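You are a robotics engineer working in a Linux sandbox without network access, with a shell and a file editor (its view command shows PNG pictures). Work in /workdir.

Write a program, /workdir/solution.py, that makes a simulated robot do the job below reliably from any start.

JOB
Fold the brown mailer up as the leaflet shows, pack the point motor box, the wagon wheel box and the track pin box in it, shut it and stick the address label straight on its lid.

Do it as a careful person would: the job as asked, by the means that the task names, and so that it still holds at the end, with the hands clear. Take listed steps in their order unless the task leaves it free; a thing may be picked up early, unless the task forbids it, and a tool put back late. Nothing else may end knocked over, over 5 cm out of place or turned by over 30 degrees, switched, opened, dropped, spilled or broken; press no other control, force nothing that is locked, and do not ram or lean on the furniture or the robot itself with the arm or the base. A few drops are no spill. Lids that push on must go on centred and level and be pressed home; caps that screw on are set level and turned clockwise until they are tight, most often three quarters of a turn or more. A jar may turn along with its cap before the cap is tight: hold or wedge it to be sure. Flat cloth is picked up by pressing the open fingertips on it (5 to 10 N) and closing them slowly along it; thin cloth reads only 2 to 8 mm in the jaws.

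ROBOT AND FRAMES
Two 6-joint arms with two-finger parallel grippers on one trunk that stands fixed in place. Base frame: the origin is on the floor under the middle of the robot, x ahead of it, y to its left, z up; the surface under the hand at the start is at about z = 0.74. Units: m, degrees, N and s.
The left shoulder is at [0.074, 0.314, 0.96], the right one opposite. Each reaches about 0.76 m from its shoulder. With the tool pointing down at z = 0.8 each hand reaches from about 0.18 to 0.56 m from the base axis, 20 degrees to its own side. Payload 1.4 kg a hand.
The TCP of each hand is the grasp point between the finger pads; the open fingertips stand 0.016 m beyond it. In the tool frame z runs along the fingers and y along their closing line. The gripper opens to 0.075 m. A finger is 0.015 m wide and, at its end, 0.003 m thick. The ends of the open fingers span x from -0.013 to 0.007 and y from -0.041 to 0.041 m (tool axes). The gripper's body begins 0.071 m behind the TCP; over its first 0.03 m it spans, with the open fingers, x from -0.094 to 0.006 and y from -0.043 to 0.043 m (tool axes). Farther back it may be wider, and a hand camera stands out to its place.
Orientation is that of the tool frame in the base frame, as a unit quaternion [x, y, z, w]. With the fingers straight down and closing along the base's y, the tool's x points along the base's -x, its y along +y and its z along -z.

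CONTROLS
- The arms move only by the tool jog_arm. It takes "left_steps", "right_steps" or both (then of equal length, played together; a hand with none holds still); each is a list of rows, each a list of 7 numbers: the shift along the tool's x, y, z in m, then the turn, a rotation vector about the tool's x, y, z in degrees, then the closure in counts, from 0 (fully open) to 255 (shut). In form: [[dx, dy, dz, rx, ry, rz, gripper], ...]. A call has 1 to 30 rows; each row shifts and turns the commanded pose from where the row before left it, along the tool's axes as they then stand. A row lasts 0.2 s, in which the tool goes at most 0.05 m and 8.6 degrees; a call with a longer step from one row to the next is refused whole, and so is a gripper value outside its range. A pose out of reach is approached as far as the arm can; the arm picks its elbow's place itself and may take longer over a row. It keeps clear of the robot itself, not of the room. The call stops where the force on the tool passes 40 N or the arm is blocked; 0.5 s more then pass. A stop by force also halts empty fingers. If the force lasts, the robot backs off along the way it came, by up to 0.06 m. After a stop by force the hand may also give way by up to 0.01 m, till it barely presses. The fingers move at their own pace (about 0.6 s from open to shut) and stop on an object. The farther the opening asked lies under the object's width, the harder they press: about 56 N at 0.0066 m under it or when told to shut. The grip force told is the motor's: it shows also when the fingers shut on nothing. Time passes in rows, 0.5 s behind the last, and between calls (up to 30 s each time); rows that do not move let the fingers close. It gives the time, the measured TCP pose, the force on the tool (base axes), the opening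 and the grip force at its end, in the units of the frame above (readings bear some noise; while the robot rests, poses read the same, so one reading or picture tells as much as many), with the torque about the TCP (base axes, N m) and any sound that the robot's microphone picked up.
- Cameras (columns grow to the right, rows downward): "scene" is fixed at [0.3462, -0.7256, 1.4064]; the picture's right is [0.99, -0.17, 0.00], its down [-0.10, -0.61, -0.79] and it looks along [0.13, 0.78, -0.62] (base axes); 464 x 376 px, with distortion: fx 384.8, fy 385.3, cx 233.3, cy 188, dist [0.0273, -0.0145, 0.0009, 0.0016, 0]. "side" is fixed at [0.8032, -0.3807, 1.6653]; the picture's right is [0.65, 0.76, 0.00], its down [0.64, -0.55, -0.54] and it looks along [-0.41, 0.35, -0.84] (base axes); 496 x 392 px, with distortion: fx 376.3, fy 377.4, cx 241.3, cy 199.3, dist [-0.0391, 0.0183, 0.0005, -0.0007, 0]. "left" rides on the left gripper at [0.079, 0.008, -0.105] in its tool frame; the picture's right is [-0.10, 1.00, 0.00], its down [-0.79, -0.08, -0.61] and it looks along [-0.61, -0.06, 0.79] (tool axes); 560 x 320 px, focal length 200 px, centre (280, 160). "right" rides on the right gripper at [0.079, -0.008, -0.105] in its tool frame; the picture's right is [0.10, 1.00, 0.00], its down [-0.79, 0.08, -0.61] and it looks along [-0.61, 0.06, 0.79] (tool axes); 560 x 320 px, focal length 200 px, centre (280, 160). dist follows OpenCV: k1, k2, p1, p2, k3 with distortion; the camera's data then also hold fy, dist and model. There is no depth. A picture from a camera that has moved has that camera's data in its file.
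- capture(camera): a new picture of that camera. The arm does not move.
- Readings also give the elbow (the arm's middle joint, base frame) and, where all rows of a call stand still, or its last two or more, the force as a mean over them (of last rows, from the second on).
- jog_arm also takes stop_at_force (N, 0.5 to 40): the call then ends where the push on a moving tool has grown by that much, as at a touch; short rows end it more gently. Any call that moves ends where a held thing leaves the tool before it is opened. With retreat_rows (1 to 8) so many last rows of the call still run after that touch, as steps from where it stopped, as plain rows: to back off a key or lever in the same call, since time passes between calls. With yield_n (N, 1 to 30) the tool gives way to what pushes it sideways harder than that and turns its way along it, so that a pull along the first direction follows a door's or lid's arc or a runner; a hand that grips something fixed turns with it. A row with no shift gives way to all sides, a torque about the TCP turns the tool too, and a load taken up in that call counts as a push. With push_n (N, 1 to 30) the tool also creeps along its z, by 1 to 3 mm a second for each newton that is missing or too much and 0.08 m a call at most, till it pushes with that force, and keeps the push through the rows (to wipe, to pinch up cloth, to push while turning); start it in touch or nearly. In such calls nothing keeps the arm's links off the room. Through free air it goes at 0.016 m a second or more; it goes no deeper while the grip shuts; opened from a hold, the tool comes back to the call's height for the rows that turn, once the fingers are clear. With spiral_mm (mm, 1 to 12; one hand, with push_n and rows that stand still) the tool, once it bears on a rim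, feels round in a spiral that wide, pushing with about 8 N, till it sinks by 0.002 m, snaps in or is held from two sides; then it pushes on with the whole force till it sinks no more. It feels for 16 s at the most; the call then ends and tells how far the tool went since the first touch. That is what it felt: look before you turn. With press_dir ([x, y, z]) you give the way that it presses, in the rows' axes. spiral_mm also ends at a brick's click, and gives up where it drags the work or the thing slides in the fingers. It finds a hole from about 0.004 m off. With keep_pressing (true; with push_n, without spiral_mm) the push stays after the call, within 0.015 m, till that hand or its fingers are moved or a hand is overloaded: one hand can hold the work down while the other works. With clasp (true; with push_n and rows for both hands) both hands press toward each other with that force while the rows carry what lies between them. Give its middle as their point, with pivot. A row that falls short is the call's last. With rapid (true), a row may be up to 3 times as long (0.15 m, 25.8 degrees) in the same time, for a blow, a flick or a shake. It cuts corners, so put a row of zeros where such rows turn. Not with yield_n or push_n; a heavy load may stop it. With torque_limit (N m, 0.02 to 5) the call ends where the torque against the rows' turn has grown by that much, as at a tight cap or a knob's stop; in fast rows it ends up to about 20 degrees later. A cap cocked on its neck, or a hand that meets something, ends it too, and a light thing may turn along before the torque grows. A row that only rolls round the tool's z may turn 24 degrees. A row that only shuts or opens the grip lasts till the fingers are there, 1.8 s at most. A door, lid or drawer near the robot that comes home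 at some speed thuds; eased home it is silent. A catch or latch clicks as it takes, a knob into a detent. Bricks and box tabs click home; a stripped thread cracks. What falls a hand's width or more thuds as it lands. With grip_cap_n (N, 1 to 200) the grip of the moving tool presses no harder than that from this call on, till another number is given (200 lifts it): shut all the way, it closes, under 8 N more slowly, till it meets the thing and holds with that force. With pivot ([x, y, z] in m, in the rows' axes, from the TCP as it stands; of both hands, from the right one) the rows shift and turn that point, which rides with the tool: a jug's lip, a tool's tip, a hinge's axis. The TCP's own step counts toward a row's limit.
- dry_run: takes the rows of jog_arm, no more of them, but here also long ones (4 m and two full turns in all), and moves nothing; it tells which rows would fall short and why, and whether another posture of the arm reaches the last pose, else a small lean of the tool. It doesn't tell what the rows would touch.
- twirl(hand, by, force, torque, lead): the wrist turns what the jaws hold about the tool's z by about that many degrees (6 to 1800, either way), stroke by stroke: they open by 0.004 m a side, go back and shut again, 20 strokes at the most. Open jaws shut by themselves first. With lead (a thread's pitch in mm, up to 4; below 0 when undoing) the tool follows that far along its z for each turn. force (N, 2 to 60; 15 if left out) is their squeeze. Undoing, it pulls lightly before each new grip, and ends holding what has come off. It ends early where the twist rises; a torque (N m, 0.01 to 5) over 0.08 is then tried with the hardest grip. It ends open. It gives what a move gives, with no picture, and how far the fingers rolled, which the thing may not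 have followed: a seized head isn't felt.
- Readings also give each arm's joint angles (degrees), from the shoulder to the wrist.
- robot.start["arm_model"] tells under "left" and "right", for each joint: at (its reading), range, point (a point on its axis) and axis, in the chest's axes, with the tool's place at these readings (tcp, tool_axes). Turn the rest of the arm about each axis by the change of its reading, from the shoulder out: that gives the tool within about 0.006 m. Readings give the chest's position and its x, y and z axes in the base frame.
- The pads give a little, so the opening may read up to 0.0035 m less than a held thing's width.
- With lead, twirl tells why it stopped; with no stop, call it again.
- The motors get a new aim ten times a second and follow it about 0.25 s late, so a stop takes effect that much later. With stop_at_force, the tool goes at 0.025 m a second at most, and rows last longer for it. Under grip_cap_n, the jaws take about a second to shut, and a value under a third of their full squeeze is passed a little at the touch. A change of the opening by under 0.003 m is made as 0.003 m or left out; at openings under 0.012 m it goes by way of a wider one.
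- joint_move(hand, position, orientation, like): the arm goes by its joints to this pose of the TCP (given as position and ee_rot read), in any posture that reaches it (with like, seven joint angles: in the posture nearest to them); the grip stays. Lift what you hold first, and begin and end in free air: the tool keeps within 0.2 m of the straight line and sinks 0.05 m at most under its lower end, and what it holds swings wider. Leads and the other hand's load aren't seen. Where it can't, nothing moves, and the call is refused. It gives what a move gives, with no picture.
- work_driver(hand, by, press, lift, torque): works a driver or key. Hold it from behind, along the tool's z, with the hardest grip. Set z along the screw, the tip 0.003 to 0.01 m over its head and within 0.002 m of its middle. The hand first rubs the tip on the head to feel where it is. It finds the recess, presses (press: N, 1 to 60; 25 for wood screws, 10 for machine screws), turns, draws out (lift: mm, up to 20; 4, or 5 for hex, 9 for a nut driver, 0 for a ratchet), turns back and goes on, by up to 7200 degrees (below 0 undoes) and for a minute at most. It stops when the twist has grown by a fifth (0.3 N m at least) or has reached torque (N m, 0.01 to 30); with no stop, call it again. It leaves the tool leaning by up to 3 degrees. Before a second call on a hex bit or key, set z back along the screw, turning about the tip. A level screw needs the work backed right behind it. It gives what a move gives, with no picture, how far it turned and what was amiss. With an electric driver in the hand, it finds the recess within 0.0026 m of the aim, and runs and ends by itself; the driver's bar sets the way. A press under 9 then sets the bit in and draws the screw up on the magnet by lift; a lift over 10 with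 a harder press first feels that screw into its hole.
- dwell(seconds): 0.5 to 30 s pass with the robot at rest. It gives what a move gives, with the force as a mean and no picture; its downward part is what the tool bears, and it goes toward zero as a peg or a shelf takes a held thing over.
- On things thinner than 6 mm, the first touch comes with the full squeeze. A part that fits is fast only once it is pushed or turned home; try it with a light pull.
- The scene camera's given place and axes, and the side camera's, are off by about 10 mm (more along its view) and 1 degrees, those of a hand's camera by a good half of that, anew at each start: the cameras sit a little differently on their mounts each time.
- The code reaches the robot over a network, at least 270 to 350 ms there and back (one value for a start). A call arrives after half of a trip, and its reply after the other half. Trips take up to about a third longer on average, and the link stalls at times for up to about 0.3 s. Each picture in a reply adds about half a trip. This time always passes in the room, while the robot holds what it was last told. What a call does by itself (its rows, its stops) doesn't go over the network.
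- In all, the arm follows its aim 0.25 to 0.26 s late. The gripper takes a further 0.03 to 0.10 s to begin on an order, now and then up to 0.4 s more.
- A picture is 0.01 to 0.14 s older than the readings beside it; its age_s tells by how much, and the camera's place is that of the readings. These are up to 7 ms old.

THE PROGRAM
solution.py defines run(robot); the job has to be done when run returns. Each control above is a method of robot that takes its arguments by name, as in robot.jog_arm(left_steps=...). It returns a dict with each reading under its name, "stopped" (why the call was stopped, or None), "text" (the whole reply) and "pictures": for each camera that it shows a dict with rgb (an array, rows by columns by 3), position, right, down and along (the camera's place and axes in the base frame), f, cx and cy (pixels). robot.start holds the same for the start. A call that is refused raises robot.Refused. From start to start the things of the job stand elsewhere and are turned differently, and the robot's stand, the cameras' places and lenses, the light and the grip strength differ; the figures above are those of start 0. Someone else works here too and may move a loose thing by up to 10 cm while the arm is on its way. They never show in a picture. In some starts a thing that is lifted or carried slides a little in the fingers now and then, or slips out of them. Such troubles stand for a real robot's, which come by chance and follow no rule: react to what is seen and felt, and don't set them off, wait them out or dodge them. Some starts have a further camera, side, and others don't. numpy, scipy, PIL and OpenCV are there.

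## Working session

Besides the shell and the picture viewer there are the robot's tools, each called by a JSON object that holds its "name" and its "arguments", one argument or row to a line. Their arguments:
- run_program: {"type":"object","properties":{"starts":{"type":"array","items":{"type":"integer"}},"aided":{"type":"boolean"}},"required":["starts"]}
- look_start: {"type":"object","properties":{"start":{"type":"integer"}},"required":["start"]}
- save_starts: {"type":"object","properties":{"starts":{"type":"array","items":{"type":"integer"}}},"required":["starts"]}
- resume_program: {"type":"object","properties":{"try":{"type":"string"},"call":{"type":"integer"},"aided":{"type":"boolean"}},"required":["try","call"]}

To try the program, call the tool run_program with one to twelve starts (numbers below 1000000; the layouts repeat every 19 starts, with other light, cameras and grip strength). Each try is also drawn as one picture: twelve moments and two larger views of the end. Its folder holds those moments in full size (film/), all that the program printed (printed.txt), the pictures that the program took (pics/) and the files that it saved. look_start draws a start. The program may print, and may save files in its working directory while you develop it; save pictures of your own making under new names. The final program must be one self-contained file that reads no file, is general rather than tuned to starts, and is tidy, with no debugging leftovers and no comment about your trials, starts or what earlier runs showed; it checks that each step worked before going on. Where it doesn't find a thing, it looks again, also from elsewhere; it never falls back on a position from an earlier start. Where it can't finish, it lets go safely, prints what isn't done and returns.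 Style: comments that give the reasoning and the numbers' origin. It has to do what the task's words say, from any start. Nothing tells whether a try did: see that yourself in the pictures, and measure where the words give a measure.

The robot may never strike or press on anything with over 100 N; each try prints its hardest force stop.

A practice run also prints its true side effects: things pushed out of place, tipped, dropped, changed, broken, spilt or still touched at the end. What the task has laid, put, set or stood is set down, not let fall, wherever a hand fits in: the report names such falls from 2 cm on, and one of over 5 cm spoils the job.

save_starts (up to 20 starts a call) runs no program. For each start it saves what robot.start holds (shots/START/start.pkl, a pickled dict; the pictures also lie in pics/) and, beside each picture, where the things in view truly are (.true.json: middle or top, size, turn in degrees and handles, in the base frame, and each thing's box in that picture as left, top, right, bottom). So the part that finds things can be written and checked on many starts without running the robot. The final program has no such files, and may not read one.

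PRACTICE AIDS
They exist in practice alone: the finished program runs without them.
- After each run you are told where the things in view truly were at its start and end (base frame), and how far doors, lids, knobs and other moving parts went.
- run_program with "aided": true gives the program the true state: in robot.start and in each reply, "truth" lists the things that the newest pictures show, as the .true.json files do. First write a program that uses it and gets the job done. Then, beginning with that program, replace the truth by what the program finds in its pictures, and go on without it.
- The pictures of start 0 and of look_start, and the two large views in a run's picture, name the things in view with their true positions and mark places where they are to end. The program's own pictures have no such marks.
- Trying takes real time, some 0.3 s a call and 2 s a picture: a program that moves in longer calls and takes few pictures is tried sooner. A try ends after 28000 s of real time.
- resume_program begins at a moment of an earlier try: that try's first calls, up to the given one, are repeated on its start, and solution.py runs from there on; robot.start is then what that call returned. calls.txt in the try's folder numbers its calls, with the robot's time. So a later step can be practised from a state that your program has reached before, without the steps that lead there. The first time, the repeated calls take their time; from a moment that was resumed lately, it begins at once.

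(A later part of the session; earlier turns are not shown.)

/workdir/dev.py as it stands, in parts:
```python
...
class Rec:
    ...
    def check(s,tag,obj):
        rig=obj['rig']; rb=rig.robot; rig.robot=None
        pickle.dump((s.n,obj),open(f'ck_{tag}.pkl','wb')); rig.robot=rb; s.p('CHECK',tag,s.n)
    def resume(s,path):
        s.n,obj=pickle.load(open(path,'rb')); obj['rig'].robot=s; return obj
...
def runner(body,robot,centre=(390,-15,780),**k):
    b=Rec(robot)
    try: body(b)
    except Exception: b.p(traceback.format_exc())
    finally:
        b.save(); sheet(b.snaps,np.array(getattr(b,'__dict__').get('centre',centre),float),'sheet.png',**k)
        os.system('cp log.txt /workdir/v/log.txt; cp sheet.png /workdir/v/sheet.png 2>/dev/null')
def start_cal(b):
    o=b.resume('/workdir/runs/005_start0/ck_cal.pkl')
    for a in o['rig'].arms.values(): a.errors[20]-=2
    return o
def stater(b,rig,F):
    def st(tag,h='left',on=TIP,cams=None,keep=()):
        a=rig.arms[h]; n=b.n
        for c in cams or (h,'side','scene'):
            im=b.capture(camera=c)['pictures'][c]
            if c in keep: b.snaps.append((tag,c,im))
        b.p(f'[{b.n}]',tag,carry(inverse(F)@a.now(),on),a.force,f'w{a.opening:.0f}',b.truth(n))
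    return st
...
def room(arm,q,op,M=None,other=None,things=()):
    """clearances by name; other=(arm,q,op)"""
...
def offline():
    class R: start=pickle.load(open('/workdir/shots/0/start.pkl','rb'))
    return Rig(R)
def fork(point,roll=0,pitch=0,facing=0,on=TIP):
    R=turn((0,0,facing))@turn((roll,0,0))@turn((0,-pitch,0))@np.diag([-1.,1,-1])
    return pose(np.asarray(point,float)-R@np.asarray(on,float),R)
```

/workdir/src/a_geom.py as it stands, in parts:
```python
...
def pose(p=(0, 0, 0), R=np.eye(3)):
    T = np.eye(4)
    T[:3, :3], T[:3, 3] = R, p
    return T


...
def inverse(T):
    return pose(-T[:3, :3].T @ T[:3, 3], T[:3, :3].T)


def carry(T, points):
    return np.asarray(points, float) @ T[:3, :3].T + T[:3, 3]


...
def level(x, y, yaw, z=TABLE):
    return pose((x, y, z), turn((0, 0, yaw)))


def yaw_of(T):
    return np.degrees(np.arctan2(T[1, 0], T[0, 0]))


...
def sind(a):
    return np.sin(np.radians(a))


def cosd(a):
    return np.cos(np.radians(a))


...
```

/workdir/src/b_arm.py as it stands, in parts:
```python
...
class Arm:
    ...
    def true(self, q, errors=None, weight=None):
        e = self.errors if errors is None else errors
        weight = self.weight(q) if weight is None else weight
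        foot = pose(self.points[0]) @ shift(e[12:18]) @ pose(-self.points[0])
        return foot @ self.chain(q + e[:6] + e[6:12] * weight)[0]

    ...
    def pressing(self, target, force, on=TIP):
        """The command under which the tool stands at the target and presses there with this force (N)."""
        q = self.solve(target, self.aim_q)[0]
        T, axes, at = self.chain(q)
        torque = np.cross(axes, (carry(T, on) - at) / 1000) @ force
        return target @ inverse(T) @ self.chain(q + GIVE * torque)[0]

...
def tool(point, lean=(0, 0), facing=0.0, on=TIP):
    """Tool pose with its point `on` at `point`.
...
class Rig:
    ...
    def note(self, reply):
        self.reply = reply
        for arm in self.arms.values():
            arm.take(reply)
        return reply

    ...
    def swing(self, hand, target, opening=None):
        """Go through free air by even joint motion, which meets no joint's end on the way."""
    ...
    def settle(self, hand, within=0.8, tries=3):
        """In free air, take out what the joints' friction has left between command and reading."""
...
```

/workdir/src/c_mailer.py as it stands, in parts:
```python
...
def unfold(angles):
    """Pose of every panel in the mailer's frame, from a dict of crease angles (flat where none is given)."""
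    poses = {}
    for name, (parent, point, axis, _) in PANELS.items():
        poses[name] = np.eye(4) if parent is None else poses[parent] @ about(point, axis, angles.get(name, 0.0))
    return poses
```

```bash
cd /workdir
cat > ops.py <<'E'
from dev import *
class Ops:
    def __init__(s,b,o):
        s.b=b; s.o=o; s.rig=o['rig']; s.F=o.get('F',o['M'].frame); s.z0=1.2
    def st(s,tag,h,on=TIP,cams=None,keep=()):
        stater(s.b,s.rig,s.F)(tag,h,on,cams or (h,),keep)
    def W(s,h,T,f,on=TIP,G=None): return s.rig.arms[h].pressing(T,(s.F if G is None else G)[:3,:3]@f,on)
    def park(s,h,w=None):
        a=s.rig.arms[h]; T=a.true(a.aim_q); s.rig.go(h,pose((0,0,max(0,900-T[2,3])))@T,slack=30); s.rig.swing(h,tool((320,380*SIDE[h],950)),w)
    def hold(s,h,x,y,f=(0,0,-28),lean=None,facing=0):
        k=SIDE[h]; T=lambda z:s.F@tool((x,y,z),lean or (12,-k*30),facing)
        s.rig.swing(h,T(130),0); s.rig.go(h,T(12)); s.rig.go(h,s.W(h,T(3),(0,0,-8)),s.W(h,T(3),f),speed=30)
    def lift(s,h,dz=110):
        a=s.rig.arms[h]; s.rig.go(h,a.now(),pose((0,0,dz))@a.now(),slack=30)
    def peel(s,h,G,k,r,top=40,f=10,w=50,pitch=0):
        """G: frame on the crease; the flap lies toward k*y"""
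        rig=s.rig; ON=np.array([3,w/2*k,16.])
        P=lambda y,z,l=10: G@fork((0,k*y,z),-k*l,pitch,0,ON)
        W=lambda T,fy,fz: s.W(h,T,(0,k*fy,fz),ON,G)
        rig.swing(h,P(r+6,110),w); rig.go(h,P(r+6,10)); rig.settle(h)
        rig.go(h,W(P(r+6,1),0,-4),speed=20,on=ON)
        z0=carry(inverse(G)@rig.arms[h].now(),ON)[2]+0.1*rig.arms[h].force[2]
        rig.go(h,W(P(r,z0),-f-1,-4),speed=30,on=ON); s.st('in',h,ON)
        A=lambda a,f=f,t=.6: W(P(r*cosd(a),z0+r*sind(a),10+a*.15),-f*cosd(a)-t*sind(a),-f*sind(a)+t*cosd(a))
        rig.go(h,A(3),speed=10,on=ON); rig.go(h,*[A(a) for a in np.linspace(10,top,4)],speed=25,on=ON); s.st('peel',h,ON)
        rig.go(h,A(top-12,3),P(r+15,r*sind(top-12)+5),speed=40,on=ON); s.st('  off',h,ON)
    def fold(s,h,G,k,r,top=170,w=50,wait=1,f=2,r1=None,pitch=(0,0)):
        rig=s.rig; ON=np.array([3,w/2*k,16.]); r1=r1 or r-12
        P=lambda y,z,l,p=pitch[0]: G@fork((0,k*y,z+s.z0),-k*l,p,0,ON)
        def B(a):
            u=np.interp(a,(0,30,60),(r-6,r-10,r1))
            return s.W(h,P(u*cosd(a)+1.5*sind(a),1.5+u*sind(a)-1.5*cosd(a),np.interp(a,(0,60,150),(35,25,0)),np.interp(a,(0,150),pitch)),(0,-k*sind(a)*f,cosd(a)*f),ON,G)
        rig.go(h,(P(r+10,15,35),w),P(r+8,1,35),P(r-6,1,35),on=ON,speed=60)
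        rig.go(h,*[B(a) for a in np.linspace(20,top,11)],on=ON,speed=60); rig.note(s.b.dwell(seconds=wait)); s.st('fold',h,ON)
        rig.go(h,*[B(a) for a in np.linspace(top,.6*top-20,5)],on=ON,speed=80); T=rig.arms[h].true(rig.arms[h].aim_q)
        rig.go(h,pose((0,0,60))@T,slack=20); s.st('  off',h,ON)
E
cat > solution.py <<'E'
import sys; sys.path.insert(0,'/workdir')
from ops import *
def body(b):
    o=start_cal(b); s=Ops(b,o); F=s.F
    s.hold('right',10,0,(-4,0,-28),(-5,35)); G=F@level(-56.5,25,-90,0)
    s.peel('left',G,-1,72.6,f=12); s.lift('right'); s.hold('right',20,-60,lean=(0,40))
    s.fold('left',F@level(-56.5,55,-90,0),-1,72.6,top=155,f=5,r1=58,pitch=(0,20))
    s.st('front','left',cams=('side','scene'),keep=('side',)); s.lift('right'); s.park('left'); s.park('right')
    b.check('front',o)
    for h,g in (('left','right'),('right','left')):
        k=SIDE[h]; G=F@level(90,90*k,0,0)
        s.hold(g,90,-35*k,(0,4*k,-28)); s.peel(h,G,k,52); s.fold(h,G,k,52,top=160); s.lift(g)
        s.park(h); s.park(g)
    s.st('end','left',cams=('side','scene'),keep=('side','scene'))
    b.check('ears',o)
def run(robot): runner(body,robot)
E
```

```text
(no output)
```

{"name": "resume_program", "arguments": {
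  "try": "005_start0",
  "call": 88,
  "aided": true
}}

```text
start 0: the program ran to its end; ended at 283 s after 91 calls; force stops 0; side effects: none; picture: runs/028_start0/film.png
truly, at the start (base frame, m): brown mailer middle [0.381, -0.015, 0.741], turned -89.0 degrees; point motor box middle [0.573, 0.393, 0.754], turned -5.0 degrees; brown mailer inside top [0.385, -0.015, 0.743], turned -89.0 degrees; wagon wheel box middle [0.565, 0.311, 0.754], turned -5.0 degrees; track pin box middle [0.557, 0.229, 0.754], turned -5.0 degrees; address label middle [0.507, -0.368, 0.815], turned -97.0 degrees; brown mailer right front ear middle [0.291, -0.131, 0.741], turned to -0.0 degrees (shut 90.0, open 0.0); brown mailer front wall middle [0.288, -0.016, 0.741], turned to 0.0 degrees (shut 90.0, open 0.0); brown mailer right outer wall middle [0.382, -0.145, 0.741], turned to -0.0 degrees (shut 90.0, open 0.0); brown mailer right wall top middle [0.383, -0.185, 0.741], turned to 0.0 degrees (shut 90.0, open 0.0); brown mailer right inner wall middle [0.383, -0.224, 0.741], turned to 0.0 degrees (shut 90.0, open 0.0); brown mailer right back ear middle [0.474, -0.13, 0.741], turned to 0.0 degrees (shut 90.0, open 0.0); brown mailer back wall middle [0.474, -0.014, 0.741], turned to -0.0 degrees (shut 90.0, open 0.0); brown mailer left front ear middle [0.288, 0.099, 0.741], turned to -0.0 degrees (shut 90.0, open 0.0); brown mailer left outer wall middle [0.38, 0.115, 0.741], turned to -0.0 degrees (shut 90.0, open 0.0); brown mailer left back ear middle [0.472, 0.101, 0.741], turned to 0.0 degrees (shut 90.0, open 0.0)
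truly, at the end (base frame, m): brown mailer middle [0.379, -0.014, 0.741], turned -89.0 degrees; point motor box middle [0.573, 0.393, 0.754], turned -5.0 degrees; brown mailer inside top [0.383, -0.014, 0.743], turned -89.0 degrees; wagon wheel box middle [0.565, 0.311, 0.754], turned -5.0 degrees; track pin box middle [0.557, 0.229, 0.754], turned -5.0 degrees; address label middle [0.507, -0.368, 0.815], turned -97.0 degrees; brown mailer right inner wall middle [0.381, -0.223, 0.742], turned to -0.0 degrees (shut 90.0, open 0.0); label feeder middle [0.55, -0.373, 0.777], turned -97.0 degrees; brown mailer left inner wall middle [0.376, 0.195, 0.742], turned to -0.0 degrees (shut 90.0, open 0.0); brown mailer right wall top middle [0.381, -0.184, 0.742], turned to -0.0 degrees (shut 90.0, open 0.0); brown mailer left wall top middle [0.377, 0.156, 0.742], turned to -0.0 degrees (shut 90.0, open 0.0); brown mailer right outer wall middle [0.38, -0.144, 0.742], turned to 0.0 degrees (shut 90.0, open 0.0); brown mailer right front ear middle [0.288, -0.13, 0.742], turned to 0.0 degrees (shut 90.0, open 0.0); order board middle [0.565, 0.313, 0.743], turned -5.0 degrees; brown mailer left outer wall middle [0.377, 0.116, 0.742], turned to 0.0 degrees (shut 90.0, open 0.0); brown mailer left front ear middle [0.286, 0.1, 0.742], turned to 0.0 degrees (shut 90.0, open 0.0)
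truly, parts that move: brown mailer right front ear turns from 90 (shut) to 0 (open) degrees: -0 at the start, -0 to -0 on the way, 0 at the end; brown mailer front wall turns from 90 (shut) to 0 (open) degrees: 0 at the start, 0 to 1.3 on the way, 0.2 at the end; brown mailer right outer wall turns from 90 (shut) to 0 (open) degrees: -0 at the start, -0 to -0 on the way, 0 at the end; brown mailer right wall top turns from 90 (shut) to 0 (open) degrees: 0 at the start, 0 to 0 on the way, -0 at the end; brown mailer right inner wall turns from 90 (shut) to 0 (open) degrees: 0 at the start, 0 to 0 on the way, -0 at the end; brown mailer right back ear turns from 90 (shut) to 0 (open) degrees: 0 at the start, 0 to 158.3 on the way, 88.9 at the end; brown mailer back wall turns from 90 (shut) to 0 (open) degrees: -0 at the start, -0 to -0 on the way, -0 at the end; brown mailer left front ear turns from 90 (shut) to 0 (open) degrees: -0 at the start, -0 to -0 on the way, 0 at the end
```

```bash
cd /workdir; cat v/log.txt
```

```text
   NOTE 92 left hand out of reach, approa row 12 (row 12: the arm would meet the other arm; short by 0.037 m and 6.0 degrees)
[99] in [-125.9   24.4    1.7] [-9.   0.6  0.7] w50 M=[381, -15, 741],1,t0
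[102] peel [-94.9  20.9  46.8] [-0.3  0.8 -0.6] w50 M=[381, -15, 741],0,t0
[104]   off [-142.1   25.4   38.8] [-0.3  0.6 -1. ] w50 M=[381, -15, 741],0,t0
   NOTE 106 right hand out of reach, appro row 1 (row 1: the arm would meet the other arm; short by 0.024 m and 3.0 degrees)
   NOTE 109 left hand out of reach, approa row 6 (row 6: the arm would meet the robot's body; short by 0.005 m and 0.0 degrees)
[112] fold [ 3.  55.2 28.3] [-0.1  0.   0.4] w50 M=[379, -13, 741],0,t0
[115]   off [-60.8  48.9 120.4] [ 0.1  0.9 -0.8] w50 M=[379, -13, 741],0,t0
[117] front [-38.   48.9 130.7] [ 0.1  0.9 -0.8] w50 M=[379, -13, 741],0,t0
CHECK front 122
[132] in [ 89.  140.9   3.1] [-3.5  9.7  1.2] w50 M=[379, -12, 742],0,t0
[135] peel [ 89.2 133.9  32.2] [3.  5.4 1.7] w50 LBear=33 M=[379, -12, 742],0,t0
[137]   off [ 88.8 154.3  30.1] [ 1.5 -0.8 -0.1] w50 LBear=13 M=[379, -12, 742],0,t0
[141] fold [89.4 52.  19.6] [0.7 0.4 1.2] w50 LBear=161 M=[379, -12, 742],0,t0
[144]   off [ 88.1  96.8 101.3] [ 1.3 -0.7 -0.3] w50 LBear=90 M=[379, -12, 742],0,t0
[160] in [  88.7 -134.5    1.8] [-1.3 -7.8  3.6] w50 LBear=89 M=[380, -11, 742],1,t0
[163] peel [  89.1 -126.8   32.7] [ 2.1 -4.6  1. ] w50 RBear=34 LBear=89 M=[380, -11, 742],1,t0
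[165]   off [  89.2 -155.2   28.6] [ 2.5  0.7 -0.3] w50 RBear=13 LBear=89 M=[380, -11, 742],1,t0
[169] fold [ 90.6 -49.3  18.9] [-1.9 -1.5  1.2] w50 RBear=158 LBear=89 M=[380, -11, 742],1,t0
[172]   off [ 91.1 -96.4 100.9] [ 0.2 -0.2 -1.1] w50 RBear=89 LBear=88 M=[380, -11, 742],1,t0
[179] end [-60.  395.1 210.3] [1.4 0.9 0. ] w0 M=[379, -14, 741],1,t0
CHECK ears 179
```

```bash
cd /workdir; cat > t1.py <<'E'
from dev import *
rig=offline(); L,R=rig.arms['left'],rig.arms['right']
for run in ('027','028'):
  log=pickle.load(open(f'runs/{run}_start0/log.pkl','rb'))
  for i,(n,k,r) in enumerate(log):
    for key in r:
        if 'out of reach' in key:
            rig.note(r); h=key.split()[0]; a=rig.arms[h]; o=rig.arms['left' if h=='right' else 'right']
            m=room(a,a.q,a.opening,None,(o,o.q,o.opening))
            print(run,i+88,h,r[key][:90],{k:round(float(v)) for k,v in m.items() if k in('other','shelf')},a.read[:3,3],o.read[:3,3])
E
python3 t1.py
```

```text
027 112 right row 4 (row 4: the arm would meet the robot's body; short by 0.011 m and 0.0 degrees) {'shelf': -13, 'other': 95} [283.1 -72.4 780.3] [473.  110.5 850.6]
027 113 right row 1 (row 1: the arm would meet the robot's body; short by 0.006 m and 0.0 degrees) {'shelf': -13, 'other': 95} [283.  -73.  779.2] [473.  110.5 850.5]
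027 160 left row 4 (row 4: the arm would meet the robot's body; short by 0.009 m and 0.0 degrees) {'shelf': -11, 'other': 93} [282.3  50.  772.9] [ 476.  -137.9  851. ]
027 161 left row 1 (row 1: the arm would meet the robot's body; short by 0.003 m and 0.0 degrees) {'shelf': -11, 'other': 94} [282.3  50.4 772.4] [ 476.  -137.9  851.1]
028 92 left row 12 (row 12: the arm would meet the other arm; short by 0.037 m and 6.0 degrees) {'shelf': 67, 'other': -7} [292.6  28.1 883.5] [385.8 -17.  750.8]
028 106 right row 1 (row 1: the arm would meet the other arm; short by 0.024 m and 3.0 degrees) {'shelf': 114, 'other': 5} [387.2 -25.3 862.2] [261.2  -0.5 802.1]
028 109 left row 6 (row 6: the arm would meet the robot's body; short by 0.005 m and 0.0 degrees) {'shelf': -18, 'other': 45} [253.4  30.  778.5] [403.8 -80.  750. ]
```

```bash
cd /workdir
cat >> ops.py <<'E'
    def sync(s):
        m=s.b.T['brown mailer']; F0=s.o['M'].frame
        s.F=s.o['F']=level(F0[0,3]+m['centre'][0]*1000-381,F0[1,3]+m['centre'][1]*1000+15,yaw_of(F0)+m['yaw']+89); return s.F
E
cat > solution.py <<'E'
import sys; sys.path.insert(0,'/workdir')
from ops import *
def body(b):
    o=b.resume('/workdir/runs/028_start0/ck_ears.pkl'); s=Ops(b,o); rig=s.rig; s.st('s','left',cams=('side',)); F=s.sync(); b.p(F[:3,3],yaw_of(F))
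    s.hold('right',35,-25,(-4,0,-30),(5,38),40); G=F@level(-56.5,25,-90,0); h='left'; k=-1; r=72.6; w=30; L=rig.arms[h]
    ON=np.array([3,w/2*k,16.]); first=True
    for l,p,d,f in ((10,0,4,10),(10,0,8,10),(3,0,8,10),(20,0,8,10),(30,0,8,10),(10,-15,8,10),(10,15,8,10),(20,-15,8,10),(10,0,8,7),(10,0,12,12)):
        P=lambda y,z: G@fork((0,k*y,z),-k*l,p,0,ON)
        W=lambda T,fy,fz: s.W(h,T,(0,k*fy,fz),ON,G)
        if first: rig.swing(h,P(r+6,60),w); first=False
        rig.go(h,P(r+7,12),on=ON); rig.settle(h)
        rig.go(h,W(P(r+7,1),0,-d),speed=20,on=ON)
        z0=carry(inverse(G)@L.now(),ON)[2]+0.1*L.force[2]; f0=L.force[2]
        rig.go(h,W(P(r,z0),-f,-d),speed=30,on=ON); p1=carry(inverse(G)@L.now(),ON); f1=L.force
        A=lambda a,f=f,t=.6: W(P(r*cosd(a),z0+r*sind(a)),-f*cosd(a)-t*sind(a),-f*sind(a)+t*cosd(a))
        rig.go(h,A(0),A(3),speed=10,on=ON); rig.go(h,A(10),speed=20,on=ON); s.st(f'l{l} p{p} d{d} f{f} z0={z0:.1f} f0={f0:.0f} {p1} {f1}',h,ON)
        rig.go(h,A(2,3),P(r+7,12),on=ON,speed=40)
def run(robot): runner(body,robot)
E
```

```text
(no output)
```

{"name": "resume_program", "arguments": {
  "try": "028_start0",
  "call": 179,
  "aided": true
}}

```text
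start 0: the program ran to its end; ended at 420 s after 94 calls; force stops 0; side effects: parcel is still touched; picture: runs/029_start0/film.png
truly, at the start (base frame, m): brown mailer middle [0.381, -0.015, 0.741], turned -89.0 degrees; point motor box middle [0.573, 0.393, 0.754], turned -5.0 degrees; brown mailer inside top [0.385, -0.015, 0.743], turned -89.0 degrees; wagon wheel box middle [0.565, 0.311, 0.754], turned -5.0 degrees; track pin box middle [0.557, 0.229, 0.754], turned -5.0 degrees; address label middle [0.507, -0.368, 0.815], turned -97.0 degrees; brown mailer right front ear middle [0.291, -0.131, 0.741], turned to -0.0 degrees (shut 90.0, open 0.0); brown mailer front wall middle [0.288, -0.016, 0.741], turned to 0.0 degrees (shut 90.0, open 0.0); brown mailer right outer wall middle [0.382, -0.145, 0.741], turned to -0.0 degrees (shut 90.0, open 0.0); brown mailer right wall top middle [0.383, -0.185, 0.741], turned to 0.0 degrees (shut 90.0, open 0.0); brown mailer right inner wall middle [0.383, -0.224, 0.741], turned to 0.0 degrees (shut 90.0, open 0.0); brown mailer right back ear middle [0.474, -0.13, 0.741], turned to 0.0 degrees (shut 90.0, open 0.0); brown mailer back wall middle [0.474, -0.014, 0.741], turned to -0.0 degrees (shut 90.0, open 0.0); brown mailer left front ear middle [0.288, 0.099, 0.741], turned to -0.0 degrees (shut 90.0, open 0.0); brown mailer left outer wall middle [0.38, 0.115, 0.741], turned to -0.0 degrees (shut 90.0, open 0.0); brown mailer left back ear middle [0.472, 0.101, 0.741], turned to 0.0 degrees (shut 90.0, open 0.0)
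truly, at the end (base frame, m): brown mailer middle [0.379, -0.012, 0.741], turned -90.0 degrees; point motor box middle [0.573, 0.393, 0.754], turned -5.0 degrees; brown mailer inside top [0.383, -0.012, 0.743], turned -90.0 degrees; wagon wheel box middle [0.565, 0.311, 0.754], turned -5.0 degrees; track pin box middle [0.557, 0.229, 0.754], turned -5.0 degrees; address label middle [0.507, -0.368, 0.815], turned -97.0 degrees; brown mailer front wall middle [0.286, -0.012, 0.742], turned to 1.6 degrees (shut 90.0, open 0.0); brown mailer back wall middle [0.472, -0.012, 0.741], turned to 0.0 degrees (shut 90.0, open 0.0); brown mailer right back ear middle [0.471, -0.102, 0.767], turned to 88.7 degrees (shut 90.0, open 0.0); brown mailer right outer wall middle [0.379, -0.142, 0.742], turned to 0.0 degrees (shut 90.0, open 0.0); brown mailer left front ear middle [0.287, 0.103, 0.742], turned to 0.0 degrees (shut 90.0, open 0.0); brown mailer left back ear middle [0.471, 0.079, 0.767], turned to 88.1 degrees (shut 90.0, open 0.0); brown mailer right front ear middle [0.288, -0.127, 0.742], turned to 0.0 degrees (shut 90.0, open 0.0); brown mailer right wall top middle [0.379, -0.182, 0.742], turned to -0.0 degrees (shut 90.0, open 0.0); brown mailer lid middle [0.564, -0.012, 0.742], turned to -0.0 degrees (shut 90.0, open 0.0); brown mailer left outer wall middle [0.379, 0.118, 0.742], turned to 0.0 degrees (shut 90.0, open 0.0)
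truly, parts that move: brown mailer right front ear turns from 90 (shut) to 0 (open) degrees: -0 at the start, -0 to -0 on the way, 0 at the end; brown mailer front wall turns from 90 (shut) to 0 (open) degrees: 0 at the start, 0 to 9.4 on the way, 1.6 at the end; brown mailer right outer wall turns from 90 (shut) to 0 (open) degrees: -0 at the start, -0 to -0 on the way, 0 at the end; brown mailer right wall top turns from 90 (shut) to 0 (open) degrees: 0 at the start, 0 to 0 on the way, -0 at the end; brown mailer right inner wall turns from 90 (shut) to 0 (open) degrees: 0 at the start, 0 to 0 on the way, -0 at the end; brown mailer right back ear turns from 90 (shut) to 0 (open) degrees: 0 at the start, 0 to 158.3 on the way, 88.7 at the end; brown mailer back wall turns from 90 (shut) to 0 (open) degrees: -0 at the start, -0 to -0 on the way, 0 at the end; brown mailer left front ear turns from 90 (shut) to 0 (open) degrees: -0 at the start, -0 to -0 on the way, 0 at the end
```

```bash
cd /workdir; cut -c1-170 v/log.txt
```

```text
[180] s [-60.  395.1 210.3] [1.4 0.9 0. ] w0 M=[379, -14, 741],1,t0
[374.8 -17.  740. ] -0.1
[193] l10 p0 d4 f10 z0=1.5 f0=6 [ -0.8 -70.8   1.4] [-7.7  1.   2.8] [-126.7   25.7   11. ] [-4.8  0.  -2.2] w30 Fwall=7 RBear=89 LBear=88 M=[379, -14, 741],1,t0
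[203] l10 p0 d8 f10 z0=1.6 f0=7 [  0.7 -70.5   1.2] [-7.9 -0.8  3.6] [-126.3   24.1   11.7] [-5.4 -0.5 -2.5] w30 Fwall=9 RBear=89 LBear=88 M=[379, -13, 741],1,t0
[212] l3 p0 d8 f10 z0=1.9 f0=7 [ -0.  -70.7   2.2] [-7.5  1.6  2.6] [-126.    24.5   13.4] [-5.3 -0.6 -2.4] w30 Fwall=8 RBear=89 LBear=88 M=[379, -13, 741],1,t0
[220] l20 p0 d8 f10 z0=1.7 f0=6 [ -0.4 -71.4   2. ] [-7.4  0.1  4.8] [-127.    24.8   12.7] [-4.4  0.4 -2.5] w30 Fwall=8 RBear=89 LBear=88 M=[379, -13, 741],0,t0
   NOTE 224 left hand out of reach, approa row 4 (row 4: the arm would meet the robot's body; short by 0.003 m and 0.0 degrees)
[228] l30 p0 d8 f10 z0=5.9 f0=0 [  1.4 -63.6   7.2] [ 0.5  0.7 -0.3] [-113.4   23.8   22.4] [ 0.  -0.3 -1. ] w30 RBear=89 LBear=88 M=[379, -13, 741],0,t0
[235] l10 p-15 d8 f10 z0=4.1 f0=14 [  2.8 -74.1   3.2] [-7.1 -5.1 10.6] [-112.7   23.8   14.2] [ 0.  -0.8 -0.9] w30 Fwall=1 RBear=89 LBear=88 M=[379, -13, 741],0,t0
[245] l10 p15 d8 f10 z0=1.9 f0=9 [ -4.9 -71.4   1.7] [-8.   0.8  7.9] [-126.7   29.1   13.3] [-4.8  0.  -1.8] w30 Fwall=8 RBear=89 LBear=88 M=[379, -13, 741],0,t0
[255] l20 p-15 d8 f10 z0=3.8 f0=10 [  2.3 -71.6   4. ] [-7.7 -0.9  6.7] [-127.3   22.3   14.3] [-3.9 -1.9 -2.2] w30 Fwall=9 RBear=89 LBear=88 M=[379, -12, 741],0,t0
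[262] l10 p0 d8 f7 z0=1.3 f0=5 [  0.5 -71.5   1.2] [-5.7  1.8  2.6] [-126.9   24.    12.4] [-4.3 -0.3 -2.1] w30 Fwall=9 RBear=89 LBear=88 M=[379, -12, 741],0,t0
[272] l10 p0 d12 f12 z0=1.6 f0=11 [  0.  -70.5   0.9] [-8.   0.9  6. ] [-125.4   25.2   11.9] [-5.7 -0.5 -2.6] w30 Fwall=9 RBear=89 LBear=88 M=[379, -12, 741],0,t0
```

```bash
cd /workdir
cat > solution.py <<'E'
import sys; sys.path.insert(0,'/workdir')
from ops import *
def body(b):
    o=b.resume('/workdir/runs/028_start0/ck_ears.pkl'); s=Ops(b,o); rig=s.rig; s.st('s','left',cams=('side',)); F=s.sync()
    s.hold('right',35,-45,(-4,0,-30),(5,38),40); h='left'
    s.peel(h,F@level(-56.5,25,-90,0),-1,72.6,f=10,pitch=10,w=40)
    s.fold(h,F@level(-56.5,40,-90,0),-1,72.6,top=155,f=5,r1=58,pitch=(10,25),w=30)
    s.st('front','left',cams=('left','side','scene'),keep=('side','left')); F=s.sync()
    b.check('front',o)
    # upright ears
    aw=b.T['front wall']['now']
    def ear(h,top=160):
        k=SIDE[h]; n=h+' front ear'
        def P(a,r=48,u=36):
            U=unfold({'front':aw,n:a})[n]
            return s.F@fork(carry(U,(-56.5-r,k*(90+u),-5)),0,0,0)
        a0=b.T[n]['now']
        rig.swing(h,pose((0,0,90))@P(a0-25),0); rig.go(h,P(a0-25)); s.st('behind',h,keep=(h,))
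        for t in (45,90,top):
            rig.go(h,*[P(a) for a in np.linspace(a0,t,6)],speed=60); a0=t; s.st(f'ear{t}',h)
        rig.go(h,*[P(a) for a in np.linspace(top,60,5)],pose((0,0,70))@P(60)); s.st('off',h,keep=(h,))
    ear('left'); s.lift('right'); s.park('left'); s.park('right')
    s.hold('left',25,45,(-2,0,-25),(5,-38),-40); ear('right'); s.lift('left'); s.park('right'); s.park('left')
    s.st('end','left',cams=('side','scene'),keep=('side','scene')); s.sync()
    b.check('ears',o)
def run(robot): runner(body,robot,size=250)
E
```

```text
(no output)
```

{"name": "resume_program", "arguments": {
  "try": "028_start0",
  "call": 179,
  "aided": true
}}

```text
start 0: the program ran to its end; ended at 386 s after 64 calls; force stops 1, the hardest at 44 N; side effects: none; picture: runs/030_start0/film.png
truly, at the start (base frame, m): brown mailer middle [0.381, -0.015, 0.741], turned -89.0 degrees; point motor box middle [0.573, 0.393, 0.754], turned -5.0 degrees; brown mailer inside top [0.385, -0.015, 0.743], turned -89.0 degrees; wagon wheel box middle [0.565, 0.311, 0.754], turned -5.0 degrees; track pin box middle [0.557, 0.229, 0.754], turned -5.0 degrees; address label middle [0.507, -0.368, 0.815], turned -97.0 degrees; brown mailer right front ear middle [0.291, -0.131, 0.741], turned to -0.0 degrees (shut 90.0, open 0.0); brown mailer front wall middle [0.288, -0.016, 0.741], turned to 0.0 degrees (shut 90.0, open 0.0); brown mailer right outer wall middle [0.382, -0.145, 0.741], turned to -0.0 degrees (shut 90.0, open 0.0); brown mailer right wall top middle [0.383, -0.185, 0.741], turned to 0.0 degrees (shut 90.0, open 0.0); brown mailer right inner wall middle [0.383, -0.224, 0.741], turned to 0.0 degrees (shut 90.0, open 0.0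); brown mailer right back ear middle [0.474, -0.13, 0.741], turned to 0.0 degrees (shut 90.0, open 0.0); brown mailer back wall middle [0.474, -0.014, 0.741], turned to -0.0 degrees (shut 90.0, open 0.0); brown mailer left front ear middle [0.288, 0.099, 0.741], turned to -0.0 degrees (shut 90.0, open 0.0); brown mailer left outer wall middle [0.38, 0.115, 0.741], turned to -0.0 degrees (shut 90.0, open 0.0); brown mailer left back ear middle [0.472, 0.101, 0.741], turned to 0.0 degrees (shut 90.0, open 0.0)
truly, at the end (base frame, m): brown mailer middle [0.379, -0.013, 0.742], turned -90.0 degrees; point motor box middle [0.573, 0.393, 0.754], turned -5.0 degrees; brown mailer inside top [0.383, -0.013, 0.743], turned -90.0 degrees; wagon wheel box middle [0.565, 0.311, 0.754], turned -5.0 degrees; track pin box middle [0.557, 0.229, 0.754], turned -5.0 degrees; address label middle [0.507, -0.368, 0.815], turned -97.0 degrees; brown mailer right inner wall middle [0.379, -0.222, 0.742], turned to -0.0 degrees (shut 90.0, open 0.0); label feeder middle [0.55, -0.373, 0.777], turned -97.0 degrees; brown mailer right wall top middle [0.379, -0.183, 0.742], turned to -0.0 degrees (shut 90.0, open 0.0); brown mailer left inner wall middle [0.378, 0.196, 0.742], turned to -0.0 degrees (shut 90.0, open 0.0); brown mailer right outer wall middle [0.379, -0.143, 0.742], turned to 0.0 degrees (shut 90.0, open 0.0); brown mailer left wall top middle [0.378, 0.157, 0.742], turned to -0.0 degrees (shut 90.0, open 0.0); brown mailer right front ear middle [0.288, -0.128, 0.742], turned to -0.0 degrees (shut 90.0, open 0.0); order board middle [0.565, 0.313, 0.743], turned -5.0 degrees; brown mailer left outer wall middle [0.379, 0.117, 0.742], turned to 0.0 degrees (shut 90.0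, open 0.0); brown mailer right back ear middle [0.471, -0.103, 0.767], turned to 88.8 degrees (shut 90.0, open 0.0)
truly, parts that move: brown mailer right front ear turns from 90 (shut) to 0 (open) degrees: -0 at the start, -0 to -0 on the way, -0 at the end; brown mailer front wall turns from 90 (shut) to 0 (open) degrees: 0 at the start, 0 to 1.8 on the way, 0 at the end; brown mailer right outer wall turns from 90 (shut) to 0 (open) degrees: -0 at the start, -0 to -0 on the way, 0 at the end; brown mailer right wall top turns from 90 (shut) to 0 (open) degrees: 0 at the start, 0 to 0 on the way, -0 at the end; brown mailer right inner wall turns from 90 (shut) to 0 (open) degrees: 0 at the start, 0 to 0 on the way, -0 at the end; brown mailer right back ear turns from 90 (shut) to 0 (open) degrees: 0 at the start, 0 to 88.9 on the way, 88.8 at the end; brown mailer back wall turns from 90 (shut) to 0 (open) degrees: -0 at the start, -0 to -0 on the way, 0 at the end; brown mailer left front ear turns from 90 (shut) to 0 (open) degrees: -0 at the start, -0.1 to -0 on the way, 0 at the end
```

```bash
cd /workdir; cut -c1-170 v/log.txt
```

```text
[180] s [-60.  395.1 210.3] [1.4 0.9 0. ] w0 M=[379, -14, 741],1,t0
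[191] in [-126.6   26.9    2. ] [-7.5  1.2 -0.4] w40 RBear=89 LBear=88 M=[379, -13, 741],0,t0
[194] peel [-97.1  24.8  49.4] [ 0.2 -0.4 -1. ] w40 RBear=89 LBear=88 M=[380, -13, 741],0,t0
[196]   off [-141.4   25.3   38.9] [0.1 0.1 0. ] w40 RBear=89 LBear=88 M=[380, -13, 741],0,t0
   NOTE 197 left hand out of reach, approa row 4 (row 4: the arm would meet the robot's body; short by 0.007 m and 6.0 degrees)
[200] fold [ 1.8 42.1 27.8] [-1.1  0.5  0.4] w30 RBear=89 LBear=88 M=[379, -13, 741],0,t0
[203]   off [-61.1  36.2 121.6] [ 0.1  0.4 -0.8] w30 RBear=89 LBear=88 M=[379, -13, 741],0,t0
[206] front [-47.4  36.4 127.8] [ 0.1  0.4 -0.8] w30 RBear=89 LBear=88 M=[379, -13, 741],0,t0
CHECK front 206
   STOP 208 stopped in row 4 (left hand): the force on the tool passed its limit at 44 N (the readings are from after the 
[209] behind [-104.1  119.7    3.1] [ 1.1 -0.1  5. ] w0 RBear=89 M=[379, -12, 741],0,t0
[211] ear45 [-105.2  120.1   19.4] [ 0.   0.7 -0.3] w0 RBear=89 M=[379, -12, 741],0,t0
[213] ear90 [-104.6   95.5   36.4] [-1.   1.3  1.3] w0 RBear=89 LBear=88 M=[379, -12, 741],0,t0
[215] ear160 [-106.2   58.4   18.3] [ 0.3  1.2 -0.1] w0 RBear=89 LBear=88 M=[379, -12, 741],0,t0
[217] off [-106.4  113.2   96.7] [-0.1  0.2 -0.3] w0 RBear=89 LBear=88 M=[379, -12, 741],0,t0
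[228] behind [-86.9 -95.7  -0.9] [ 2.3 -6.5 30.5] w0 LBear=88 M=[379, -12, 741],0,t0
[230] ear45 [-87.1 -98.5  32.3] [-0.1  0.5 -1.2] w0 LBear=88 M=[379, -12, 741],0,t0
[232] ear90 [-86.3 -77.4  51.5] [-1.1 -0.7 -0.2] w0 LBear=88 M=[379, -12, 741],0,t0
[234] ear160 [-87.3 -37.2  40.9] [-0.5 -0.2  0.2] w0 RBear=89 LBear=88 M=[379, -13, 741],0,t0
[236] off [ -89.7 -103.3  108.7] [ 0.4 -0.6 -0.7] w0 RBear=89 LBear=88 M=[379, -13, 741],0,t0
[243] end [-64.1 394.3 209.8] [0.7 0.2 0.1] w0 RBear=89 M=[379, -13, 742],0,t0
CHECK ears 243
```

View /workdir/v/sheet.png

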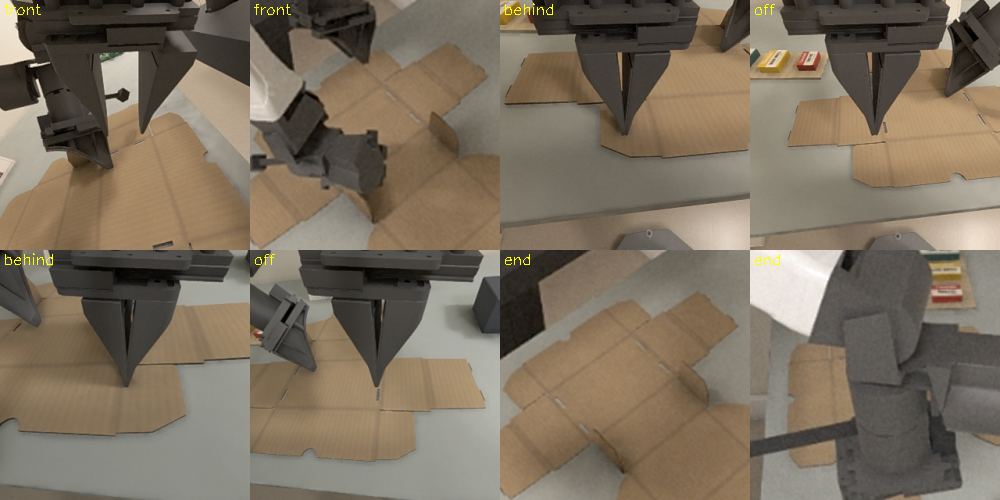

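```bash
cd /workdir; python3 - <<'E'
s=open('ops.py').read()
s=s.replace("W(P(r+6,1),0,-4)","W(P(r+6,1),0,-9)").replace("W(P(r,z0),-f-1,-4)","W(P(r,z0),-f,-9)").replace("rig.go(h,A(3),speed=10,on=ON)","rig.go(h,A(0),A(3),speed=10,on=ON)")
s=s.replace("(P(r+10,15,35),w),P(r+8,1,35),P(r-6,1,35)","(P(r+10,15,28),w),P(r+8,1,28),P(r-6,1,28)").replace("(35,25,0)","(30,25,0)")
open('ops.py','w').write(s)
s=open('solution.py').read()
s=s.replace("pitch=10,w=40)","pitch=5,w=50); assert b.T['front wall']['now']>3")
s=s.replace("aw=b.T['front wall']['now']","aw=b.T['front wall']['now']; assert aw>60")
open('solution.py','w').write(s)
E
```

```text
(no output)
```

{"name": "resume_program", "arguments": {
  "try": "028_start0",
  "call": 179,
  "aided": true
}}

```text
start 0: the program ran to its end; ended at 311 s after 17 calls; force stops 0; side effects: parcel is still touched; picture: runs/031_start0/film.png
truly, at the start (base frame, m): brown mailer middle [0.381, -0.015, 0.741], turned -89.0 degrees; point motor box middle [0.573, 0.393, 0.754], turned -5.0 degrees; brown mailer inside top [0.385, -0.015, 0.743], turned -89.0 degrees; wagon wheel box middle [0.565, 0.311, 0.754], turned -5.0 degrees; track pin box middle [0.557, 0.229, 0.754], turned -5.0 degrees; address label middle [0.507, -0.368, 0.815], turned -97.0 degrees; brown mailer right front ear middle [0.291, -0.131, 0.741], turned to -0.0 degrees (shut 90.0, open 0.0); brown mailer front wall middle [0.288, -0.016, 0.741], turned to 0.0 degrees (shut 90.0, open 0.0); brown mailer right outer wall middle [0.382, -0.145, 0.741], turned to -0.0 degrees (shut 90.0, open 0.0); brown mailer right wall top middle [0.383, -0.185, 0.741], turned to 0.0 degrees (shut 90.0, open 0.0); brown mailer right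 inner wall middle [0.383, -0.224, 0.741], turned to 0.0 degrees (shut 90.0, open 0.0); brown mailer right back ear middle [0.474, -0.13, 0.741], turned to 0.0 degrees (shut 90.0, open 0.0); brown mailer back wall middle [0.474, -0.014, 0.741], turned to -0.0 degrees (shut 90.0, open 0.0); brown mailer left front ear middle [0.288, 0.099, 0.741], turned to -0.0 degrees (shut 90.0, open 0.0); brown mailer left outer wall middle [0.38, 0.115, 0.741], turned to -0.0 degrees (shut 90.0, open 0.0); brown mailer left back ear middle [0.472, 0.101, 0.741], turned to 0.0 degrees (shut 90.0, open 0.0)
truly, at the end (base frame, m): brown mailer middle [0.379, -0.013, 0.741], turned -90.0 degrees; point motor box middle [0.573, 0.393, 0.754], turned -5.0 degrees; brown mailer inside top [0.383, -0.013, 0.743], turned -90.0 degrees; wagon wheel box middle [0.565, 0.311, 0.754], turned -5.0 degrees; track pin box middle [0.557, 0.229, 0.754], turned -5.0 degrees; address label middle [0.507, -0.368, 0.815], turned -97.0 degrees; brown mailer front wall middle [0.286, -0.014, 0.742], turned to -0.0 degrees (shut 90.0, open 0.0); brown mailer right back ear middle [0.471, -0.103, 0.767], turned to 88.8 degrees (shut 90.0, open 0.0); brown mailer back wall middle [0.472, -0.013, 0.741], turned to 0.0 degrees (shut 90.0, open 0.0); brown mailer right outer wall middle [0.38, -0.143, 0.742], turned to 0.0 degrees (shut 90.0, open 0.0); brown mailer left front ear middle [0.287, 0.101, 0.742], turned to 0.0 degrees (shut 90.0, open 0.0); brown mailer right wall top middle [0.38, -0.183, 0.742], turned to -0.0 degrees (shut 90.0, open 0.0); brown mailer right front ear middle [0.288, -0.129, 0.742], turned to 0.0 degrees (shut 90.0, open 0.0); brown mailer left back ear middle [0.47, 0.078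, 0.767], turned to 88.2 degrees (shut 90.0, open 0.0); brown mailer right inner wall middle [0.38, -0.222, 0.742], turned to -0.0 degrees (shut 90.0, open 0.0); brown mailer right lid wing middle [0.564, -0.122, 0.742], turned to 0.1 degrees (shut 90.0, open 0.0)
truly, parts that move: brown mailer right front ear turns from 90 (shut) to 0 (open) degrees: -0 at the start, -0 to -0 on the way, 0 at the end; brown mailer front wall turns from 90 (shut) to 0 (open) degrees: 0 at the start, 0 to 1.4 on the way, -0 at the end; brown mailer right outer wall turns from 90 (shut) to 0 (open) degrees: -0 at the start, -0 to -0 on the way, 0 at the end; brown mailer right wall top turns from 90 (shut) to 0 (open) degrees: 0 at the start, 0 to 0 on the way, -0 at the end; brown mailer right inner wall turns from 90 (shut) to 0 (open) degrees: 0 at the start, 0 to 0 on the way, -0 at the end; brown mailer right back ear turns from 90 (shut) to 0 (open) degrees: 0 at the start, 0 to 88.9 on the way, 88.8 at the end; brown mailer back wall turns from 90 (shut) to 0 (open) degrees: -0 at the start, -0 to -0 on the way, 0 at the end; brown mailer left front ear turns from 90 (shut) to 0 (open) degrees: -0 at the start, -0 to -0 on the way, 0 at the end
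```

```bash
cd /workdir; cut -c1-170 v/log.txt
```

```text
[180] s [-60.  395.1 210.3] [1.4 0.9 0. ] w0 M=[379, -14, 741],1,t0
[191] in [-128.4   28.1    1.2] [-7.1 -0.7  9.7] w50 RBear=89 LBear=88 M=[379, -14, 741],1,t0
[194] peel [-96.7  24.   48.1] [ 1.  -0.6 -0.9] w50 RBear=89 LBear=88 M=[379, -13, 741],0,t0
[196]   off [-141.9   25.8   37.4] [ 0.7 -0.5 -1.1] w50 RBear=89 LBear=88 M=[379, -13, 741],0,t0
Traceback (most recent call last):
  File "/workdir/dev.py", line 55, in runner
    try: body(b)
         ~~~~^^^
  File "solution.py", line 6, in body
    s.peel(h,F@level(-56.5,25,-90,0),-1,72.6,f=10,pitch=5,w=50); assert b.T['front wall']['now']>3
                                                                        ^^^^^^^^^^^^^^^^^^^^^^^^^^
AssertionError
```

```bash
cd /workdir; cat > solution.py <<'E'
import sys; sys.path.insert(0,'/workdir')
from ops import *
def body(b):
    o=b.resume('/workdir/runs/028_start0/ck_ears.pkl'); s=Ops(b,o); rig=s.rig; s.st('s','left',cams=('side',)); F=s.sync()
    s.hold('right',35,-45,(-4,0,-30),(5,38),40); G=F@level(-56.5,25,-90,0); h='left'; k=-1; r=72.6; L=rig.arms[h]
    first=True
    for l,p,d,f,w in ((10,5,9,10,50),(10,5,9,10,30),(10,0,6,10,50),(2,0,6,10,75),(20,0,6,10,50)):
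        ON=np.array([3,w/2*k,16.])
        P=lambda y,z: G@fork((0,k*y,z),-k*l,p,0,ON)
        W=lambda T,fy,fz: s.W(h,T,(0,k*fy,fz),ON,G)
        if first: rig.swing(h,P(r+6,110),w); first=False
        rig.go(h,(P(r+6,10),w),on=ON); rig.settle(h)
        rig.go(h,W(P(r+6,1),0,-d),speed=20,on=ON)
        z0=carry(inverse(G)@L.now(),ON)[2]+0.1*L.force[2]; b.p(l,p,d,f,w,'z0',z0)
        def pr(t):
            b.capture(camera=h); q=carry(inverse(G)@L.now(),ON); b.p('   ',t,q,L.force,'edge z',b.T['front wall']['now']*1.267,'w',L.opening)
        rig.go(h,W(P(r,z0),-f,-d),speed=30,on=ON); pr('in')
        A=lambda a,f=f,t=.6: W(P(r*cosd(a),z0+r*sind(a)),-f*cosd(a)-t*sind(a),-f*sind(a)+t*cosd(a))
        for a in (0,2,4,7): rig.go(h,A(a),speed=10,on=ON); pr(a)
        rig.go(h,A(2,3),P(r+7,12),on=ON,speed=40)
def run(robot): runner(body,robot)
E
```

```text
(no output)
```

{"name": "resume_program", "arguments": {
  "try": "028_start0",
  "call": 179,
  "aided": true
}}

```text
start 0: the program ran to its end; ended at 375 s after 80 calls; force stops 0; side effects: parcel is still touched; picture: runs/032_start0/film.png
truly, at the start (base frame, m): brown mailer middle [0.381, -0.015, 0.741], turned -89.0 degrees; point motor box middle [0.573, 0.393, 0.754], turned -5.0 degrees; brown mailer inside top [0.385, -0.015, 0.743], turned -89.0 degrees; wagon wheel box middle [0.565, 0.311, 0.754], turned -5.0 degrees; track pin box middle [0.557, 0.229, 0.754], turned -5.0 degrees; address label middle [0.507, -0.368, 0.815], turned -97.0 degrees; brown mailer right front ear middle [0.291, -0.131, 0.741], turned to -0.0 degrees (shut 90.0, open 0.0); brown mailer front wall middle [0.288, -0.016, 0.741], turned to 0.0 degrees (shut 90.0, open 0.0); brown mailer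 right outer wall middle [0.382, -0.145, 0.741], turned to -0.0 degrees (shut 90.0, open 0.0); brown mailer right wall top middle [0.383, -0.185, 0.741], turned to 0.0 degrees (shut 90.0, open 0.0); brown mailer right inner wall middle [0.383, -0.224, 0.741], turned to 0.0 degrees (shut 90.0, open 0.0); brown mailer right back ear middle [0.474, -0.13, 0.741], turned to 0.0 degrees (shut 90.0, open 0.0); brown mailer back wall middle [0.474, -0.014, 0.741], turned to -0.0 degrees (shut 90.0, open 0.0); brown mailer left front ear middle [0.288, 0.099, 0.741], turned to -0.0 degrees (shut 90.0, open 0.0); brown mailer left outer wall middle [0.38, 0.115, 0.741], turned to -0.0 degrees (shut 90.0, open 0.0); brown mailer left back ear middle [0.472, 0.101, 0.741], turned to 0.0 degrees (shut 90.0, open 0.0)
truly, at the end (base frame, m): brown mailer middle [0.38, -0.012, 0.741], turned -91.0 degrees; point motor box middle [0.573, 0.393, 0.754], turned -5.0 degrees; brown mailer inside top [0.384, -0.012, 0.743], turned -91.0 degrees; wagon wheel box middle [0.565, 0.311, 0.754], turned -5.0 degrees; track pin box middle [0.557, 0.229, 0.754], turned -5.0 degrees; address label middle [0.507, -0.368, 0.815], turned -97.0 degrees; brown mailer front wall middle [0.288, -0.011, 0.742], turned to 1.1 degrees (shut 90.0, open 0.0); brown mailer right back ear middle [0.471, -0.103, 0.767], turned to 88.8 degrees (shut 90.0, open 0.0); brown mailer back wall middle [0.474, -0.013, 0.741], turned to 0.0 degrees (shut 90.0, open 0.0); brown mailer right outer wall middle [0.379, -0.142, 0.742], turned to 0.0 degrees (shut 90.0, open 0.0); brown mailer left front ear middle [0.29, 0.104, 0.742], turned to 0.0 degrees (shut 90.0, open 0.0); brown mailer right wall top middle [0.379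, -0.182, 0.742], turned to -0.0 degrees (shut 90.0, open 0.0); brown mailer right front ear middle [0.288, -0.126, 0.742], turned to 0.0 degrees (shut 90.0, open 0.0); brown mailer left back ear middle [0.473, 0.078, 0.767], turned to 88.1 degrees (shut 90.0, open 0.0); brown mailer right inner wall middle [0.378, -0.221, 0.742], turned to -0.0 degrees (shut 90.0, open 0.0); brown mailer right lid wing middle [0.563, -0.123, 0.742], turned to 0.1 degrees (shut 90.0, open 0.0)
truly, parts that move: brown mailer right front ear turns from 90 (shut) to 0 (open) degrees: -0 at the start, -0 to -0 on the way, 0 at the end; brown mailer front wall turns from 90 (shut) to 0 (open) degrees: 0 at the start, 0 to 7.8 on the way, 1.1 at the end; brown mailer right outer wall turns from 90 (shut) to 0 (open) degrees: -0 at the start, -0 to -0 on the way, 0 at the end; brown mailer right wall top turns from 90 (shut) to 0 (open) degrees: 0 at the start, 0 to 0 on the way, -0 at the end; brown mailer right inner wall turns from 90 (shut) to 0 (open) degrees: 0 at the start, 0 to 0 on the way, -0 at the end; brown mailer right back ear turns from 90 (shut) to 0 (open) degrees: 0 at the start, 0 to 88.9 on the way, 88.8 at the end; brown mailer back wall turns from 90 (shut) to 0 (open) degrees: -0 at the start, -0 to -0 on the way, 0 at the end; brown mailer left front ear turns from 90 (shut) to 0 (open) degrees: -0 at the start, -0 to -0 on the way, 0 at the end
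```

```bash
cd /workdir; cut -c1-170 v/log.txt
```

```text
[180] s [-60.  395.1 210.3] [1.4 0.9 0. ] w0 M=[379, -14, 741],1,t0
10 5 9 10 50 z0 1.5
    in [ -1.7 -70.9   1.3] [-6.6 -1.3  6.3] edge z 0.1 w 50.3
    0 [ -2.  -70.3   2.1] [-7.2  0.9 -0.6] edge z 0.4 w 50.3
    2 [ -2.3 -70.    3.3] [-5.9  0.9 -1. ] edge z 1.3 w 50.3
    4 [ -2.3 -69.9   5.3] [-5.1  0.1 -1.8] edge z 3.2 w 50.3
    7 [ -2.5 -70.    8.3] [-4.7  0.8 -1.4] edge z 6.2 w 50.3
10 5 9 10 30 z0 1.5
    in [ -2.  -70.2   1.2] [-6.9  0.9  7.4] edge z 2.0 w 30.2
    0 [ -1.4 -70.    2.4] [-6.3  0.5  0. ] edge z 2.4 w 30.2
    2 [ -1.5 -70.2   4.2] [-5.7 -1.2 -2.3] edge z 3.7 w 30.2
    4 [ -1.4 -69.6   5.8] [-5.2  0.4 -2. ] edge z 5.3 w 30.2
    7 [ -1.7 -69.4  10.4] [-4.3 -0.8 -1.5] edge z 9.9 w 30.2
10 0 6 10 50 z0 1.3
    in [ -3.  -69.8   1.5] [-7.1  0.3  3.5] edge z 1.5 w 50.3
    0 [ -2.6 -69.8   1.9] [-5.6 -0.5 -0.3] edge z 1.4 w 50.3
    2 [ -2.4 -69.9   3. ] [-4.2 -0.2 -1.2] edge z 2.3 w 50.3
    4 [ -3.  -69.6   4.6] [-4.7 -0.5 -1.3] edge z 4.2 w 50.3
    7 [ -2.9 -69.5   7.8] [-4.9  0.3 -2.3] edge z 7.0 w 50.3
2 0 6 10 75 z0 1.8
    in [  0.3 -69.6   1.2] [-7.   0.6  1.6] edge z 1.4 w 75.0
    0 [  0.3 -69.1   1.9] [-6.1 -2.  -0.9] edge z 1.5 w 75.0
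    2 [ -0.4 -68.8   2.8] [-5.3 -1.  -1.2] edge z 2.4 w 75.0
    4 [ -0.5 -68.7   5.1] [-5.8 -0.4 -1.1] edge z 4.7 w 75.0
    7 [ -0.6 -68.6   8.5] [-4.6  0.3 -1.9] edge z 7.9 w 75.0
20 0 6 10 50 z0 1.7
    in [  1.7 -69.4   2.2] [-6.6  1.6  1.4] edge z 1.1 w 50.3
    0 [  1.9 -69.5   2.8] [-5.6  0.7  0.2] edge z 1.3 w 50.3
    2 [  1.9 -69.3   3.4] [-5.1  0.7 -1.2] edge z 1.6 w 50.3
    4 [  1.8 -69.    5.9] [-5.7  0.7 -1.8] edge z 4.2 w 50.3
    7 [  1.9 -69.3   9.2] [-5.3  0.6 -1.5] edge z 7.6 w 50.0
```

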